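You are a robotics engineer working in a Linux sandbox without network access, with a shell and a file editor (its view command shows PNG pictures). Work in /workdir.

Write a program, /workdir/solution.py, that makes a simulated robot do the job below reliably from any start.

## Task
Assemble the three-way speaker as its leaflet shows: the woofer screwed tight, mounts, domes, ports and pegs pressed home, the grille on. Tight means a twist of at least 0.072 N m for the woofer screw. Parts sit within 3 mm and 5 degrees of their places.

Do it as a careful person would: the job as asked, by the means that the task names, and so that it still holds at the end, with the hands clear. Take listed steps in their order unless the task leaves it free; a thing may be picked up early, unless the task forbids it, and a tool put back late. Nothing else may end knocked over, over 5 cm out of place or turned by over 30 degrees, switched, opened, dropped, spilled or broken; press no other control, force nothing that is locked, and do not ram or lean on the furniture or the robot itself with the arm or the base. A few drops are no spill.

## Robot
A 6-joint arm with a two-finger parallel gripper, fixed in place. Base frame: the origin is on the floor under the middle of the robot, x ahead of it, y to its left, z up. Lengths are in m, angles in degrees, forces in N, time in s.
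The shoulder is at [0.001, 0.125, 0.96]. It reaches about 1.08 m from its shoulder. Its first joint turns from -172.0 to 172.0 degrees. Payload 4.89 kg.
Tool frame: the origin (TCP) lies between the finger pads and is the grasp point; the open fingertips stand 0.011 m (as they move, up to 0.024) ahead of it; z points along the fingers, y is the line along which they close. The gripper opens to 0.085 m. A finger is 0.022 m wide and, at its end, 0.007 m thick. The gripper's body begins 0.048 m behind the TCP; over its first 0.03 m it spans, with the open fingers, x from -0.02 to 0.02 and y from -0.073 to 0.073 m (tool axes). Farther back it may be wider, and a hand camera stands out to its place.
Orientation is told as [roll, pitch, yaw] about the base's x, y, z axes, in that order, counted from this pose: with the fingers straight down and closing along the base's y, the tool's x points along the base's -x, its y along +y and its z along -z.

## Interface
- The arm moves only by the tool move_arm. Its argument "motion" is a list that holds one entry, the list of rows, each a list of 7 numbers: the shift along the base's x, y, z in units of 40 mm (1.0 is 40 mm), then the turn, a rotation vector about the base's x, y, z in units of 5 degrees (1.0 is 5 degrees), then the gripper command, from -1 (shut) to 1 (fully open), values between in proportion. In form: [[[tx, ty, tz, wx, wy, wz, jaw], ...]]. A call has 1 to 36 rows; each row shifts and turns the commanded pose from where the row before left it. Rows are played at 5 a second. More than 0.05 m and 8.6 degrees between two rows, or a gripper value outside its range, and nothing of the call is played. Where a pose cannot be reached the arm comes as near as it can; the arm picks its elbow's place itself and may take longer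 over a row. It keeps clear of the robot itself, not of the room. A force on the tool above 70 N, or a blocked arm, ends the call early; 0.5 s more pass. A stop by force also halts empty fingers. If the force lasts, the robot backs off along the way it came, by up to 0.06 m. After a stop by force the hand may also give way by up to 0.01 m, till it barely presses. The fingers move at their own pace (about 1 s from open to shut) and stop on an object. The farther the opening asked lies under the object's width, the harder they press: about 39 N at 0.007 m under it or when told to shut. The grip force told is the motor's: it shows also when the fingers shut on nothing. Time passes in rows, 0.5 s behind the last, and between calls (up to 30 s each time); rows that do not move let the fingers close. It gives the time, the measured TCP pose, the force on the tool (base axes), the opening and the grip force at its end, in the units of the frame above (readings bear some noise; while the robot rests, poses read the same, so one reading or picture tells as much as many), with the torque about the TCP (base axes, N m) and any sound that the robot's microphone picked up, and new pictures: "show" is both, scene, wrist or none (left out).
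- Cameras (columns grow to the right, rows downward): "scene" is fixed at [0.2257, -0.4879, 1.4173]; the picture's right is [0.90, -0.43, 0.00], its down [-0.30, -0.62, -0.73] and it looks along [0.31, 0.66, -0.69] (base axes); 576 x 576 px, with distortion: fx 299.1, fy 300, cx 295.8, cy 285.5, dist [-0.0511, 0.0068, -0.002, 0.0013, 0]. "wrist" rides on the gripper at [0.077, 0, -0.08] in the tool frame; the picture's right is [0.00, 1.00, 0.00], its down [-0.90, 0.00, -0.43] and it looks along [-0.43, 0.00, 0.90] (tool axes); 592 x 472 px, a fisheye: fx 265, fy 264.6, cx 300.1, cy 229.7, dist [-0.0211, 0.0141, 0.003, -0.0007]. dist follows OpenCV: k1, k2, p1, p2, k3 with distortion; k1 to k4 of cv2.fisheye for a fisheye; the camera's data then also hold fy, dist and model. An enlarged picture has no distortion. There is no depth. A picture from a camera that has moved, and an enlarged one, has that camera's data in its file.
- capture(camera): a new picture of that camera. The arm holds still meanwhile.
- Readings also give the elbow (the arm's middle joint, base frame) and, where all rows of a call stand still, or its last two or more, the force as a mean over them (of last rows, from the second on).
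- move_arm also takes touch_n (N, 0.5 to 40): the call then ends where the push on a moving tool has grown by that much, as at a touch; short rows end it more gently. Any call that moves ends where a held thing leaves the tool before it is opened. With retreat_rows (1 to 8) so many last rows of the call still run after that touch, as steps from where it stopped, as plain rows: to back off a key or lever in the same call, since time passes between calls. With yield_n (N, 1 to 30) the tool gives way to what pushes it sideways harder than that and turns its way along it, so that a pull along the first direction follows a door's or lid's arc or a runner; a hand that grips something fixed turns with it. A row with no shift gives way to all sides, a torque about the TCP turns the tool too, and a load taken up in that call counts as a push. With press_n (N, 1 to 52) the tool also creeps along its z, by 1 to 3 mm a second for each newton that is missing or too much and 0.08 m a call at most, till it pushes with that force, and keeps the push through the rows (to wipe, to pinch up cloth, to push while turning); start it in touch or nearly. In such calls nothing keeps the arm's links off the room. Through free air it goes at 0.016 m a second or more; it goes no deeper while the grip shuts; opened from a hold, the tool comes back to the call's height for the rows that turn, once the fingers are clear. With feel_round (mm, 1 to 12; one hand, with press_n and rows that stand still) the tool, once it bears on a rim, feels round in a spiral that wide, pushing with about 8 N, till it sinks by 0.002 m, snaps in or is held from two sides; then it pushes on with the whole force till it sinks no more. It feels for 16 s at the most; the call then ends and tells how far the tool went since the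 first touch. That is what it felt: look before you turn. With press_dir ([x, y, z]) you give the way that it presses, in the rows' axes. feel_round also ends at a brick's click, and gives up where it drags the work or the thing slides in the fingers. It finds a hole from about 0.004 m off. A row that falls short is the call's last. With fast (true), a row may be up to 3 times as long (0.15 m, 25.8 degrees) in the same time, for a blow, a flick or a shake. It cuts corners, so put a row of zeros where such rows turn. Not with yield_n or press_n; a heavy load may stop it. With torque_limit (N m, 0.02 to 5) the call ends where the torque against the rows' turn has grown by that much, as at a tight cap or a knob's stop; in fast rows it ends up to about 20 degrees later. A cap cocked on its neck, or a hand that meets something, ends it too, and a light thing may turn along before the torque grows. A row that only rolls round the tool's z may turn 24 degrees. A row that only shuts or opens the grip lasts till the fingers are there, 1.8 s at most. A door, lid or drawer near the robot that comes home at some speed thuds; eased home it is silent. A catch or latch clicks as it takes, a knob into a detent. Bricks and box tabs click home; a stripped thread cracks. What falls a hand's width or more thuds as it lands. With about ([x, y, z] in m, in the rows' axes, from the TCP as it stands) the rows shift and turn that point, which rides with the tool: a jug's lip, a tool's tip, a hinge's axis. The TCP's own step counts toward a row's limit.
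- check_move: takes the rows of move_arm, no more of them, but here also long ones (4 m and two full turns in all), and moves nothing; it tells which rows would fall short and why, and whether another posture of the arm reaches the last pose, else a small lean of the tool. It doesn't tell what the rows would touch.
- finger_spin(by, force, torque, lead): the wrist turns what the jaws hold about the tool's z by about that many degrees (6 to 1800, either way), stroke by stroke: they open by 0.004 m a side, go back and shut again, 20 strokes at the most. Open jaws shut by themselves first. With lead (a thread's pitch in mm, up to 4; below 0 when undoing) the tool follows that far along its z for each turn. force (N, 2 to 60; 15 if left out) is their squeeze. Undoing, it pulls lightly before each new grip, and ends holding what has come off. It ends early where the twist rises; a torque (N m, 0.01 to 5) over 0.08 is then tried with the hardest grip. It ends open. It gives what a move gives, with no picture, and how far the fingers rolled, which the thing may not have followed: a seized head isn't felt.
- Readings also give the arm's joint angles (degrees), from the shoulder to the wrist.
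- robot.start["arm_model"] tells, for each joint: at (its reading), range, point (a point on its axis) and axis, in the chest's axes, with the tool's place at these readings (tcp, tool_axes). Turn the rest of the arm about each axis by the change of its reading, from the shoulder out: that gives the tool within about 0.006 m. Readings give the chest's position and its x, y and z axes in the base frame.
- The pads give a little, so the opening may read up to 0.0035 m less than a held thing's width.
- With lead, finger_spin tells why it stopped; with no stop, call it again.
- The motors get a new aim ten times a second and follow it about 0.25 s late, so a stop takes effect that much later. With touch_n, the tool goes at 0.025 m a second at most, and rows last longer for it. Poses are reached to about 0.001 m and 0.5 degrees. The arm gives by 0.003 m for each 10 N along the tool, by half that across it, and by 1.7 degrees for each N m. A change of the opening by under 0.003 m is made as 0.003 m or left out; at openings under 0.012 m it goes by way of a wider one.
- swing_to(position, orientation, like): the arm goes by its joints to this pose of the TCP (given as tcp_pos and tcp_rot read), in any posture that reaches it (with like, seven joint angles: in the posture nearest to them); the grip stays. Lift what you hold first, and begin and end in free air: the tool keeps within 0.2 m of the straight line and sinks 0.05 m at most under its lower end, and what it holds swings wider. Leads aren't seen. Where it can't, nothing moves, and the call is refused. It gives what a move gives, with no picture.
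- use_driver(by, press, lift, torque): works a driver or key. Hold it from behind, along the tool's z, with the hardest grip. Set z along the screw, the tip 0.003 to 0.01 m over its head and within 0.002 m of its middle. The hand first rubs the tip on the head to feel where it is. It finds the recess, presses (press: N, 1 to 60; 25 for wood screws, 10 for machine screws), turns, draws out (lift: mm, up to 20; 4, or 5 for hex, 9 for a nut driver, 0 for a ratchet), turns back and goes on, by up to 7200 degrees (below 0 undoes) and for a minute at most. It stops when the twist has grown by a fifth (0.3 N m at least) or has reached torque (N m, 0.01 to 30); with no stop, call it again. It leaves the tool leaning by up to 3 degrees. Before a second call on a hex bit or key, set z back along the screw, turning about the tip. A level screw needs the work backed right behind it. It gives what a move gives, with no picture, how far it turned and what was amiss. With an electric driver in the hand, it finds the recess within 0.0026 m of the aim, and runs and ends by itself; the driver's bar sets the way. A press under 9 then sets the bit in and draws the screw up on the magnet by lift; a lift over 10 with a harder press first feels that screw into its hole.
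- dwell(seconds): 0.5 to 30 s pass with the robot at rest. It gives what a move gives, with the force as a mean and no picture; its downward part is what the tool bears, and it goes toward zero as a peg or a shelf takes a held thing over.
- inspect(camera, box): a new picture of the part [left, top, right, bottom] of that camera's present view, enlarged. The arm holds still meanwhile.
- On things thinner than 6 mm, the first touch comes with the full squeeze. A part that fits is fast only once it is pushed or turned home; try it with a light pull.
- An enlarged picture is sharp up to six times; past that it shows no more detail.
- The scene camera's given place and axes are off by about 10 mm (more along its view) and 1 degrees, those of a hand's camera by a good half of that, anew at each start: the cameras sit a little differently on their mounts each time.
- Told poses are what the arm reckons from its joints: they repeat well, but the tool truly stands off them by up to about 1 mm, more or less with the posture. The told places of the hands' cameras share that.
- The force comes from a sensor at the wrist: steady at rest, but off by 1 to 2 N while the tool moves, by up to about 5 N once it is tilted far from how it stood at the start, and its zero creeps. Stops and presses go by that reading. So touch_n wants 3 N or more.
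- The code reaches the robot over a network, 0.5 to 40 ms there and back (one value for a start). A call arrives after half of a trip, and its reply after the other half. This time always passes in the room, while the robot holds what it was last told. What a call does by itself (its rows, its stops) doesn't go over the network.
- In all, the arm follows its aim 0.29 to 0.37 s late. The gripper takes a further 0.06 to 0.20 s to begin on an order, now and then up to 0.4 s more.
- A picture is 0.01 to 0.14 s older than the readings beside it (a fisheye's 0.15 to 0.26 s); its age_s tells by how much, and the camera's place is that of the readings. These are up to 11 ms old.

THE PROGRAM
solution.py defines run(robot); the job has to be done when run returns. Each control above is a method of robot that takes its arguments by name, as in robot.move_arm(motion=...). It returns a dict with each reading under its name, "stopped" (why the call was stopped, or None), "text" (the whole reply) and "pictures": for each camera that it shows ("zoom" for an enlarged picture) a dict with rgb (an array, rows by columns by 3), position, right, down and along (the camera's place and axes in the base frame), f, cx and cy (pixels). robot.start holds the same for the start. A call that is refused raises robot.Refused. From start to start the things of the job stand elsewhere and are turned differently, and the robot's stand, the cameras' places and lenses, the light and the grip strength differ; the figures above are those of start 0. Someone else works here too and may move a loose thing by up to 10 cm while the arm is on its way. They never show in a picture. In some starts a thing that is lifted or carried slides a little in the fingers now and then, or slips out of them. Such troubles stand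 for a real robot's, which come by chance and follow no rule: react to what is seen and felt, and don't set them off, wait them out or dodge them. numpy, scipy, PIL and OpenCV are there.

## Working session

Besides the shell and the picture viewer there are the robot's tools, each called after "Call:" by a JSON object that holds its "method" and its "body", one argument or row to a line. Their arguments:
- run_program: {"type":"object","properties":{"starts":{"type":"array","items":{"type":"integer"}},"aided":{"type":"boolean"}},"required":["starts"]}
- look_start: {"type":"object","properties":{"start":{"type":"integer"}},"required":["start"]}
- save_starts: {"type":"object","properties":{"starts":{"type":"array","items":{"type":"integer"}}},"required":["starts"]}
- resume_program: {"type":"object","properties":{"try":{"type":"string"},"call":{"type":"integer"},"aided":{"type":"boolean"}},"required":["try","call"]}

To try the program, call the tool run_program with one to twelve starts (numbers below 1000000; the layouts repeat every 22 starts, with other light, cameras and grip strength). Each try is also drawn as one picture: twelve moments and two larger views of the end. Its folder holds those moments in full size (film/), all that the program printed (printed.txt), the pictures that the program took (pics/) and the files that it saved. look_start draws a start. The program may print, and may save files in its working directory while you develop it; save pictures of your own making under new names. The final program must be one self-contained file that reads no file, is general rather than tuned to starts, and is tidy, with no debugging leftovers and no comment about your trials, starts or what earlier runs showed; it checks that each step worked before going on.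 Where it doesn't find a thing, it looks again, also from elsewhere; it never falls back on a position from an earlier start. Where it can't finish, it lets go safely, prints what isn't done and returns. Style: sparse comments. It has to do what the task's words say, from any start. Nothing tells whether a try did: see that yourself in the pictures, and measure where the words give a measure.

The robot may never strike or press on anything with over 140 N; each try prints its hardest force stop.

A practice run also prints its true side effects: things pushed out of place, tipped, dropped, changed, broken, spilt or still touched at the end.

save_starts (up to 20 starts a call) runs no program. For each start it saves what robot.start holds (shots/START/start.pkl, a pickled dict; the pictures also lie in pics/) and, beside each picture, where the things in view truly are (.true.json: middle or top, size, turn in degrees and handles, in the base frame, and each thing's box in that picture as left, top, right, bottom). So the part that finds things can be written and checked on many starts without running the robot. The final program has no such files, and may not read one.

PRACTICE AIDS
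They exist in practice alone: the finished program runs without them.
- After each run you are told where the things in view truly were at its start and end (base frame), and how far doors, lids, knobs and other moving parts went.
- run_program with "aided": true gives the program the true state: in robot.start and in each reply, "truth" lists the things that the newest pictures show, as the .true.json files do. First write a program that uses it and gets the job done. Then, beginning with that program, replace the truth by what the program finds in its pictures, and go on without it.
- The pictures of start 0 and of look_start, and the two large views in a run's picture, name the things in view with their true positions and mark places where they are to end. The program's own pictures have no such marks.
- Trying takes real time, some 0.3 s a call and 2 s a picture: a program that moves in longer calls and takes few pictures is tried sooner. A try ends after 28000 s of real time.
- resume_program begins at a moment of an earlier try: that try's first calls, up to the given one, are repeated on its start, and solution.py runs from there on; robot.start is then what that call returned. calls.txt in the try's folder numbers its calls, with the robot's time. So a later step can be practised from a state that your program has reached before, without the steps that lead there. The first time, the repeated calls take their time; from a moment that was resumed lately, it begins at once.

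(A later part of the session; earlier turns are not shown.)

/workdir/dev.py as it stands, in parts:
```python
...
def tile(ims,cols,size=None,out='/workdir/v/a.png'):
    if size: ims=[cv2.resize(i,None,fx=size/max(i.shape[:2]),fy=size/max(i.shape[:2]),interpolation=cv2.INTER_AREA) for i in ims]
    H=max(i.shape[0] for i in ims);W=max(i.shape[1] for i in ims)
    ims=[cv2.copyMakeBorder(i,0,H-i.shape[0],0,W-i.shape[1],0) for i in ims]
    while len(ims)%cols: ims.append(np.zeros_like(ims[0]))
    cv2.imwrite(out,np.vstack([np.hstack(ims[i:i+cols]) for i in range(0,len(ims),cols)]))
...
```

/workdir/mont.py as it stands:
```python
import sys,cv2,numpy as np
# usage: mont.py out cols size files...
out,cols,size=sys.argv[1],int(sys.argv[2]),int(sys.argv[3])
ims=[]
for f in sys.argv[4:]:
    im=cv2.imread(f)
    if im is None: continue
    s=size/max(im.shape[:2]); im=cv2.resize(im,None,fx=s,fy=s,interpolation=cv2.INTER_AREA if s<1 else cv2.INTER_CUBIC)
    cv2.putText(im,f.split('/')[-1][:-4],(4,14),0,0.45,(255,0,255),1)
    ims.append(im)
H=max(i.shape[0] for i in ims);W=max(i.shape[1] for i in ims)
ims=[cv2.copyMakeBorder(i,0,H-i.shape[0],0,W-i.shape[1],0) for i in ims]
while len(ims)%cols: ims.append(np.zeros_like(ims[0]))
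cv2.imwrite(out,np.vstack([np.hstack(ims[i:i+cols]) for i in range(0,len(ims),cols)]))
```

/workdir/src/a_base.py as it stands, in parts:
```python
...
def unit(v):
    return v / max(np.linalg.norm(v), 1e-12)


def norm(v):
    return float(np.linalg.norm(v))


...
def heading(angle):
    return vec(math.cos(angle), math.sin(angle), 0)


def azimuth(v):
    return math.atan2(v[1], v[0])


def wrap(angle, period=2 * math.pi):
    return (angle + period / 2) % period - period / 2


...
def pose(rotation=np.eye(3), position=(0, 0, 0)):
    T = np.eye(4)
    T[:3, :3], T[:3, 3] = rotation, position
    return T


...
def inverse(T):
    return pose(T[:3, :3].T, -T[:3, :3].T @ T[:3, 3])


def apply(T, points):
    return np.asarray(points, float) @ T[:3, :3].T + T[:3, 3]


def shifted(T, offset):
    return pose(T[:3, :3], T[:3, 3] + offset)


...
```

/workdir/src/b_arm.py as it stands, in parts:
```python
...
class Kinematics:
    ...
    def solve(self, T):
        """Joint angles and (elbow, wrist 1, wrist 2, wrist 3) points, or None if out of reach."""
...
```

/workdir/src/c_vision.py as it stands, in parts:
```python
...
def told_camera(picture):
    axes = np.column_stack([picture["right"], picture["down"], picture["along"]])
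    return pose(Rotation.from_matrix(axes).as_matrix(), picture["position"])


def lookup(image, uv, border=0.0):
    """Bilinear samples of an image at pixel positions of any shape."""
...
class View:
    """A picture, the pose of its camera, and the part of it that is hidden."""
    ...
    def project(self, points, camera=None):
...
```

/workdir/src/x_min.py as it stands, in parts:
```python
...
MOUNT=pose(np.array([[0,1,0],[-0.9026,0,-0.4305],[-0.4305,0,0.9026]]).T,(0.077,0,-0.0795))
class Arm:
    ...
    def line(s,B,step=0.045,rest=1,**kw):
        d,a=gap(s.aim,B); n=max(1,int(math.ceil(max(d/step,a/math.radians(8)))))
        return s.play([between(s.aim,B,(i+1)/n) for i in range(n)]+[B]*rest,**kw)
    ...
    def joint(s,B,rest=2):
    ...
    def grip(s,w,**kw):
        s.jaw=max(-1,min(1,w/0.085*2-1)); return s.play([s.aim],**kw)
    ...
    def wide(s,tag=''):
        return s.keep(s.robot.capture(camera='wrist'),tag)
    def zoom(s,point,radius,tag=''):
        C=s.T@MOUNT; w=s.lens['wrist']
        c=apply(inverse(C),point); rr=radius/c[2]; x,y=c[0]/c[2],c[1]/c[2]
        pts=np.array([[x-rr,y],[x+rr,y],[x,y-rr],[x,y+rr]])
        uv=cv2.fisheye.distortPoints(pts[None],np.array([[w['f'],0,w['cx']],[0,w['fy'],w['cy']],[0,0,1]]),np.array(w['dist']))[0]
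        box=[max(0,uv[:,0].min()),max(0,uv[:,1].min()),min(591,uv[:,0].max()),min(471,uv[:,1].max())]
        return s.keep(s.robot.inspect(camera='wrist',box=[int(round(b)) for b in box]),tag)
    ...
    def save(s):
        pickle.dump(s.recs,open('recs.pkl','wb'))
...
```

```bash
cd /workdir && ls runs/020_start3/pics | tr '\n' ' '; python3 mont.py v/a.png 3 592 runs/020_start3/pics/0{02,05,08,11,14}_wrist.png runs/020_start3/pics/0*_zoom.png 2>&1 | tail -1; python3 - <<'E'
import cv2
im=cv2.imread('/workdir/v/a.png'); print(im.shape); cv2.imwrite('/workdir/v/a.png',im[:1776])
E
```

```text
000_scene.json 000_scene.png 000_wrist.json 000_wrist.png 004_wrist.json 004_wrist.png 005_zoom.json 005_zoom.png 007_wrist.json 007_wrist.png 008_zoom.json 008_zoom.png 010_wrist.json 010_wrist.png 011_zoom.json 011_zoom.png 014_wrist.json 014_wrist.png 015_zoom.json 015_zoom.png 017_wrist.json 017_wrist.png 018_zoom.json 018_zoom.png 021_zoom.json 021_zoom.png 024_zoom.json 024_zoom.png 028_zoom.json 028_zoom.png 032_zoom.json 032_zoom.png 035_zoom.json 035_zoom.png 039_zoom.json 039_zoom.png [ WARN:0@0.006] global loadsave.cpp:275 findDecoder imread_('runs/020_start3/pics/011_wrist.png'): can't open/read file: check file path/integrity
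(2368, 1776, 3)
```

View /workdir/v/a.png

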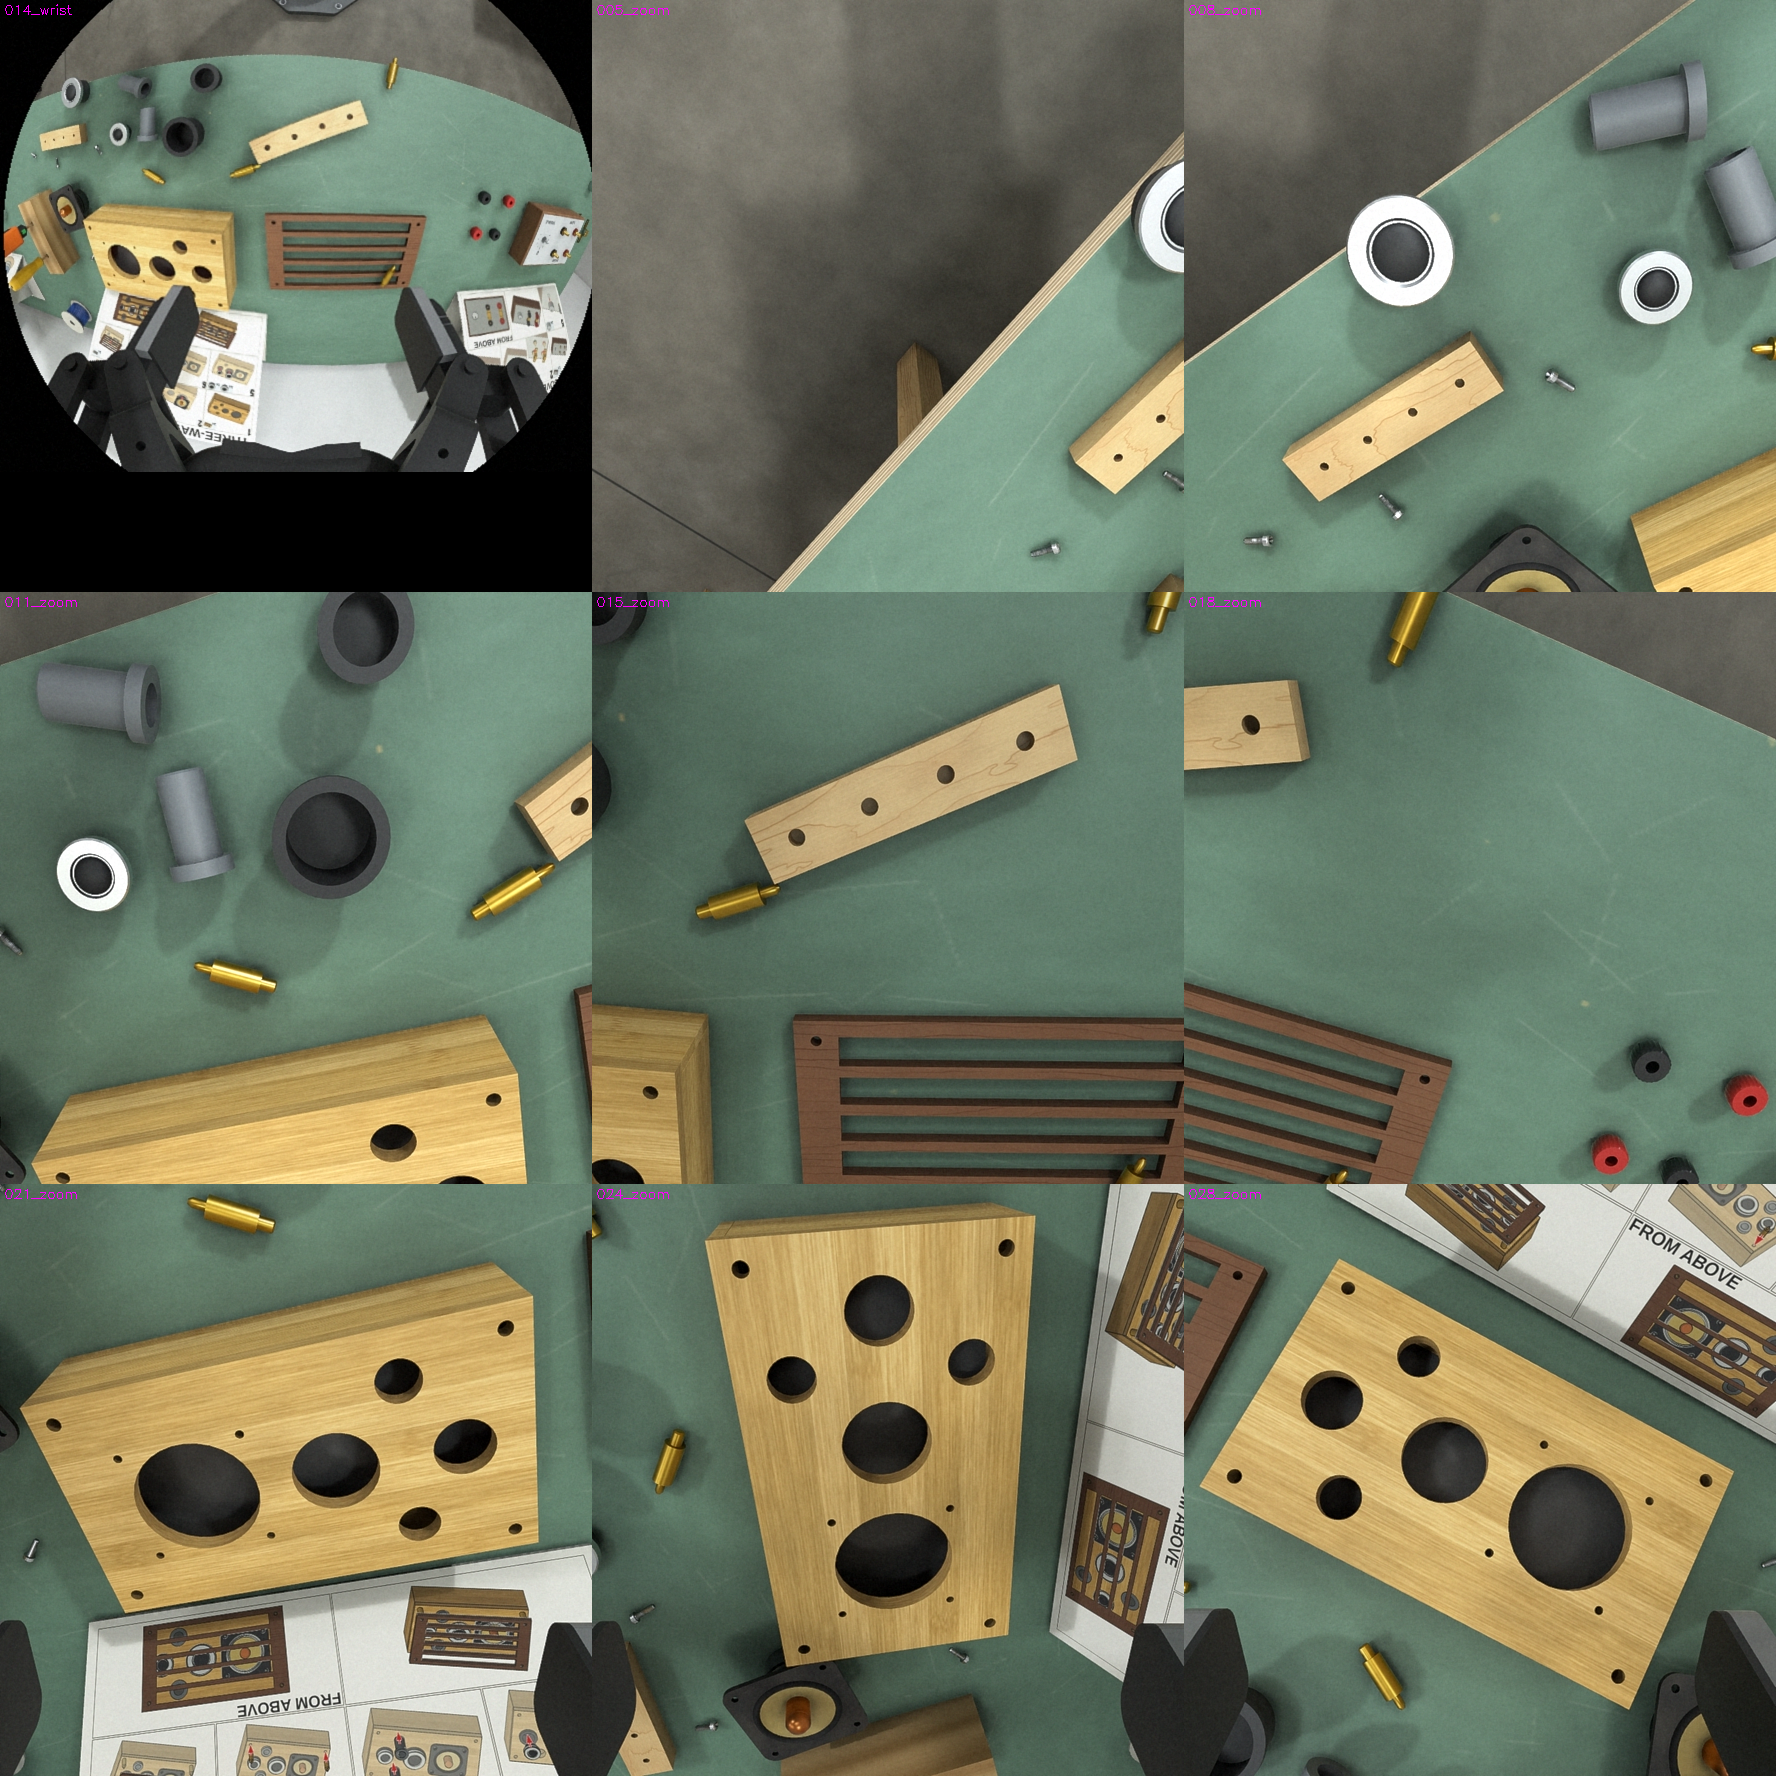

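```bash
cd /workdir && cat > t8.py <<'E'
from dev import *
ims=[]
for s in range(22):
    d=pickle.load(open(f'shots/{s}/start.pkl','rb')); out=[]
    for k,p in d['pictures'].items():
        rgb=cv2.GaussianBlur(p['rgb'].astype('f4'),(0,0),1)+8; a=np.log(rgb[...,1]/rgb[...,0]); b=np.log(rgb[...,1]/rgb[...,2])
        m=(a>.16)&(b>.0)&(rgb[...,1]>50)
        grey=(abs(a)<.12)&(rgb.min(2)>170)&(rgb.max(2)<255)
        out.append((k,int(m.mean()*100),np.median(a[m]).round(2),np.median(b[m]).round(2),np.percentile(a[m],[10,90]).round(2),int(np.median(rgb[...,1][m])),'white',np.median(a[grey]).round(2),np.median(b[grey]).round(2)))
    print(s,*[' '.join(map(str,o)) for o in out],d['tcp_pos'],d['chest position'][2],sep=' | ')
E
python3 t8.py
```

```text
0 | scene 6 0.22 0.13 [0.19 0.23] 115 white 0.01 0.0 | wrist 3 0.16 0.15 [0.16 0.17] 160 white -0.03 0.03 | [0.412, 0.3136, 1.0638] | 0.9598
1 | scene 24 0.25 0.11 [0.22 0.27] 146 white 0.04 -0.02 | wrist 14 0.17 0.14 [0.16 0.19] 191 white -0.01 0.04 | [0.5847, 0.2475, 1.0507] | 0.96
2 | scene 12 0.22 0.2 [0.2  0.23] 125 white -0.0 0.07 | wrist 29 0.19 0.18 [0.17 0.2 ] 159 white -0.02 0.06 | [0.5236, 0.2897, 1.0232] | 0.9601
3 | scene 31 0.27 0.14 [0.25 0.29] 149 white 0.05 0.02 | wrist 20 0.22 0.13 [0.21 0.23] 172 white 0.01 0.02 | [0.1798, 0.4726, 1.017] | 0.96
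4 | scene 27 0.19 0.16 [0.17 0.21] 164 white -0.01 0.04 | wrist 3 0.16 0.16 [0.16 0.17] 166 white -0.04 0.05 | [0.2768, 0.5159, 1.084] | 0.9601
5 | scene 15 0.25 0.14 [0.23 0.26] 120 white 0.02 0.03 | wrist 5 0.21 0.15 [0.19 0.22] 168 white 0.0 0.05 | [0.4088, -0.1665, 1.05] | 0.96
6 | scene 11 0.17 0.19 [0.16 0.18] 142 white -0.05 0.06 | wrist 14 0.2 0.15 [0.19 0.21] 209 white -0.0 0.09 | [0.6151, 0.0591, 0.991] | 0.96
7 | scene 20 0.2 0.21 [0.18 0.21] 121 white -0.02 0.08 | wrist 14 0.2 0.19 [0.18 0.22] 170 white -0.01 0.07 | [0.554, 0.0801, 1.0151] | 0.9599
numpy/_core/fromnumeric.py:3860: RuntimeWarning: Mean of empty slice.
  return _methods._mean(a, axis=axis, dtype=dtype,
numpy/_core/_methods.py:144: RuntimeWarning: invalid value encountered in divide
  ret = ret.dtype.type(ret / rcount)
Traceback (most recent call last):
  File "/workdir/t8.py", line 9, in <module>
    out.append((k,int(m.mean()*100),np.median(a[m]).round(2),np.median(b[m]).round(2),np.percentile(a[m],[10,90]).round(2),int(np.median(rgb[...,1][m])),'white',np.median(a[grey]).round(2),np.median(b[grey]).round(2)))
                                                                                      ~~~~~~~~~~~~~^^^^^^^^^^^^^^
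IndexError: index -1 is out of bounds for axis 0 with size 0
```

```bash
cd /workdir && cat > solution.py <<'E'
import sys
sys.path.insert(0,'/workdir')
from dev import *
from scipy.cluster.vq import kmeans2
def matmask(rgb):
    rgb=cv2.GaussianBlur(rgb.astype('f4'),(0,0),.8)+8; a=np.log(rgb[...,1]/rgb[...,0]); b=np.log(rgb[...,1]/rgb[...,2])
    m=(a+b>.24)&(a>.09)&(b>.04)&(rgb[...,1]>40)
    if m.mean()<.01: return m*0
    return (np.hypot(a-np.median(a[m]),b-np.median(b[m]))<.08).astype('u1')
def run(robot):
    t0=time.time()
    a=Arm(robot); base=a.kin.base*vec(1,1,0); wides=[]
    for k,p in robot.start['pictures'].items():
        p=dict(p); p.update(tag='start '+k,truth=robot.start['truth']); a.recs.append(p)
    c=[t for t in robot.start['truth'] if t['name']=='three-way cabinet'][0]; C=vec(*c['centre'][:2],.796); a0=azimuth(C-base)
    def to(T):
        A=a.aim
        if A[2,3]<1.03: a.line(shifted(A,UP*(1.03-A[2,3])),rest=0)
        a.joint(T,rest=1)
    def cam(eye,target,xaz):
        along=unit(target-eye); down=-heading(xaz); down=unit(down-along*(down@along))
        return pose(np.column_stack([np.cross(down,along),down,along]),eye)@inverse(MOUNT)
    for dx,dy,xa,h in((-.06,0,-40,.34),(-.08,-.17,-100,.32),(-.1,0,180,.42),(-.22,0,180,.32),(-.08,.17,100,.32),(-.06,0,40,.34)):
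        for back in np.arange(0,.3,.02):
            T=cam(C+heading(a0)*(dx-back)+heading(a0+math.pi/2)*dy+UP*h,C,a0+math.radians(xa))
            if a.kin.solve(T): break
        else: print('no cal',xa); continue
        to(T); a.zoom(C,.17,'cal'); wides.append(a.wide('calwide'))
    g=np.arange(-.9,.9,.01); P=np.stack(np.meshgrid(C[0]+g,C[1]+g,[.72],indexing='ij'),-1).reshape(-1,3)
    votes=sum(lookup(matmask(p['rgb']),View(p).project(P))*(apply(inverse(told_camera(p)),P)[:,2]>.05) for p in wides)
    M=(votes>=2).reshape(len(g),-1).astype('u1'); M=cv2.morphologyEx(M,cv2.MORPH_OPEN,np.ones((3,3)))
    hull=cv2.convexHull(cv2.findNonZero(M)); cv2.fillConvexPoly(M,hull,1); cv2.imwrite('bench.png',M*255)
    Q=P[(M.ravel()>0)&(np.linalg.norm(P-C,axis=1)<.6)&(np.linalg.norm((P-base)[:,:2],axis=1)<1.08)]
    cen,_=kmeans2(Q,int(len(Q)*1e-4/.05)+1,minit='++',seed=1,iter=30)
    r=np.linalg.norm((cen-base)[:,:2],axis=1); az=np.array([wrap(azimuth(x-base)-a0) for x in cen]); far=r>.8
    order=sorted(range(len(cen)),key=lambda i:(0,az[i]) if far[i] else (1,-az[i]))
    for i in order:
        h=heading(a0+az[i])
        for back in np.arange(0 if far[i] else .06,.4,.02):
            T=cam(cen[i]-h*back+UP*(.43 if far[i] else .41),cen[i],a0+az[i]+math.radians(35 if far[i] else 180))
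            if a.kin.solve(T): break
        else: print('no tile',cen[i]); continue
        to(T); a.wide('survey'); a.zoom(cen[i],.18,'tile')
    a.grip(0); print('tiles',len(cen),'grip',a.last['grasp_force'],'real',round(time.time()-t0))
    pickle.dump({k:v for k,v in robot.start.items() if k!='pictures'},open('start.pkl','wb')); a.save()
E
```

```text
(no output)
```

Call:
{"method": "run_program", "body": {
  "starts": [3,20],
  "aided": true
}}

```text
start 3: the program ran to its end; ended at 52 s after 58 calls; force stops 0; side effects: none; picture: runs/021_start3/film.png
truly, at the start (base frame, m): three-way cabinet middle [0.795, 0.421, 0.758], turned 133.0 degrees; square woofer middle [0.884, 0.203, 0.753], turned -121.0 degrees; slatted grille middle [0.551, 0.661, 0.725], turned -42.0 degrees; midrange mount middle [0.593, 0.325, 0.74], turned 132.0 degrees; dome midrange middle [0.683, 0.087, 0.739], turned 180.0 degrees; tweeter mount middle [0.507, 0.292, 0.735], turned 112.0 degrees; dome tweeter middle [0.676, 0.225, 0.734], turned -58.0 degrees; bass port middle [0.595, 0.194, 0.736], turned -67.0 degrees; bass port middle [0.626, 0.26, 0.736], turned -138.0 degrees; grille peg middle [0.57, 0.434, 0.727], turned -25.0 degrees; grille peg middle [0.695, 0.321, 0.727], turned 104.0 degrees; grille peg middle [0.516, 0.75, 0.737], turned -149.0 degrees; grille peg middle [0.303, 0.465, 0.727], turned 37.0 degrees; peg block middle [0.458, 0.453, 0.73], turned -20.0 degrees; black terminal nut middle [0.276, 0.742, 0.73], turned -45.0 degrees; red terminal nut middle [0.226, 0.792, 0.73], turned -45.0 degrees
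truly, at the end (base frame, m): three-way cabinet middle [0.795, 0.421, 0.758], turned 133.0 degrees; square woofer middle [0.884, 0.203, 0.753], turned -121.0 degrees; slatted grille middle [0.551, 0.661, 0.725], turned -42.0 degrees; woofer screw middle [0.745, 0.193, 0.723], turned 8.0 degrees; woofer screw middle [0.902, 0.018, 0.723], turned -129.0 degrees; woofer screw middle [0.855, 0.103, 0.723], turned -67.0 degrees; midrange mount middle [0.593, 0.325, 0.74], turned 132.0 degrees; dome midrange middle [0.683, 0.087, 0.739], turned 180.0 degrees; tweeter mount middle [0.507, 0.292, 0.735], turned 112.0 degrees; dome tweeter middle [0.676, 0.225, 0.734], turned -58.0 degrees; bass port middle [0.595, 0.194, 0.736], turned -67.0 degrees; bass port middle [0.626, 0.26, 0.736], turned -138.0 degrees; grille peg middle [0.57, 0.434, 0.727], turned -25.0 degrees; grille peg middle [0.695, 0.321, 0.727], turned 104.0 degrees; grille peg middle [0.516, 0.75, 0.737], turned -149.0 degrees; grille peg middle [0.303, 0.465, 0.727], turned 37.0 degrees
tiles 12 grip 26.1 real 78

start 20: the program ran to its end; ended at 55 s after 66 calls; force stops 0; side effects: none; picture: runs/021_start20/film.png
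truly, at the start (base frame, m): three-way cabinet middle [0.636, -0.354, 0.758], turned -135.0 degrees; square woofer middle [0.515, -0.523, 0.753], turned -134.0 degrees; slatted grille middle [0.877, -0.088, 0.725], turned -127.0 degrees; midrange mount middle [0.594, -0.16, 0.74], turned 130.0 degrees; dome midrange middle [0.44, -0.447, 0.739], turned -108.0 degrees; tweeter mount middle [0.558, -0.255, 0.735], turned -128.0 degrees; dome tweeter middle [0.249, -0.593, 0.734], turned -42.0 degrees; bass port middle [0.472, -0.298, 0.736], turned -180.0 degrees; bass port middle [0.399, -0.281, 0.736], turned 50.0 degrees; grille peg middle [0.876, 0.005, 0.735], turned -118.0 degrees; grille peg middle [0.812, -0.15, 0.737], turned -21.0 degrees; grille peg middle [0.922, -0.034, 0.727], turned -36.0 degrees; grille peg middle [0.739, 0.06, 0.727], turned 154.0 degrees; electric cross screwdriver middle [0.418, -0.624, 0.879], turned -39.0 degrees; screw block middle [0.343, -0.4, 0.73], turned -135.0 degrees; way bar (green end pushed in: it drives in; red: o middle [0.415, -0.628, 0.828], slid to 0.005 (shut -0.005, open 0.005)
truly, at the end (base frame, m): three-way cabinet middle [0.636, -0.354, 0.758], turned -135.0 degrees; square woofer middle [0.515, -0.523, 0.753], turned -134.0 degrees; slatted grille middle [0.877, -0.088, 0.725], turned -127.0 degrees; woofer screw middle [0.667, -0.629, 0.723], turned -13.0 degrees; woofer screw middle [0.64, -0.541, 0.723], turned -79.0 degrees; woofer screw middle [0.678, -0.523, 0.723], turned -106.0 degrees; woofer screw middle [0.464, -0.218, 0.723], turned -159.0 degrees; midrange mount middle [0.594, -0.16, 0.74], turned 130.0 degrees; dome midrange middle [0.44, -0.447, 0.739], turned -108.0 degrees; tweeter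 mount middle [0.558, -0.255, 0.735], turned -128.0 degrees; dome tweeter middle [0.249, -0.593, 0.734], turned -42.0 degrees; bass port middle [0.472, -0.298, 0.736], turned -180.0 degrees; bass port middle [0.399, -0.281, 0.736], turned 50.0 degrees; grille peg middle [0.876, 0.005, 0.735], turned -118.0 degrees; grille peg middle [0.812, -0.15, 0.737], turned -21.0 degrees; grille peg middle [0.922, -0.034, 0.727], turned -36.0 degrees
truly, parts that move: way bar (green end pushed in: it drives in; red: o slides from -5 (shut) to 5 (open) mm: 5 at the start, 5 to 5 on the way, 5 at the end
tiles 15 grip 26.9 real 84
```

```bash
cd /workdir && cat > t9.py <<'E'
from dev import *
recs=pickle.load(open(sys.argv[1]+'/recs.pkl','rb'))
ims=[p['rgb'][...,::-1] for p in recs if p['tag'] in sys.argv[2].split(',')]
tile(ims,5,320)
E
python3 t9.py runs/021_start20 tile,calwide
```

```text
(no output)
```

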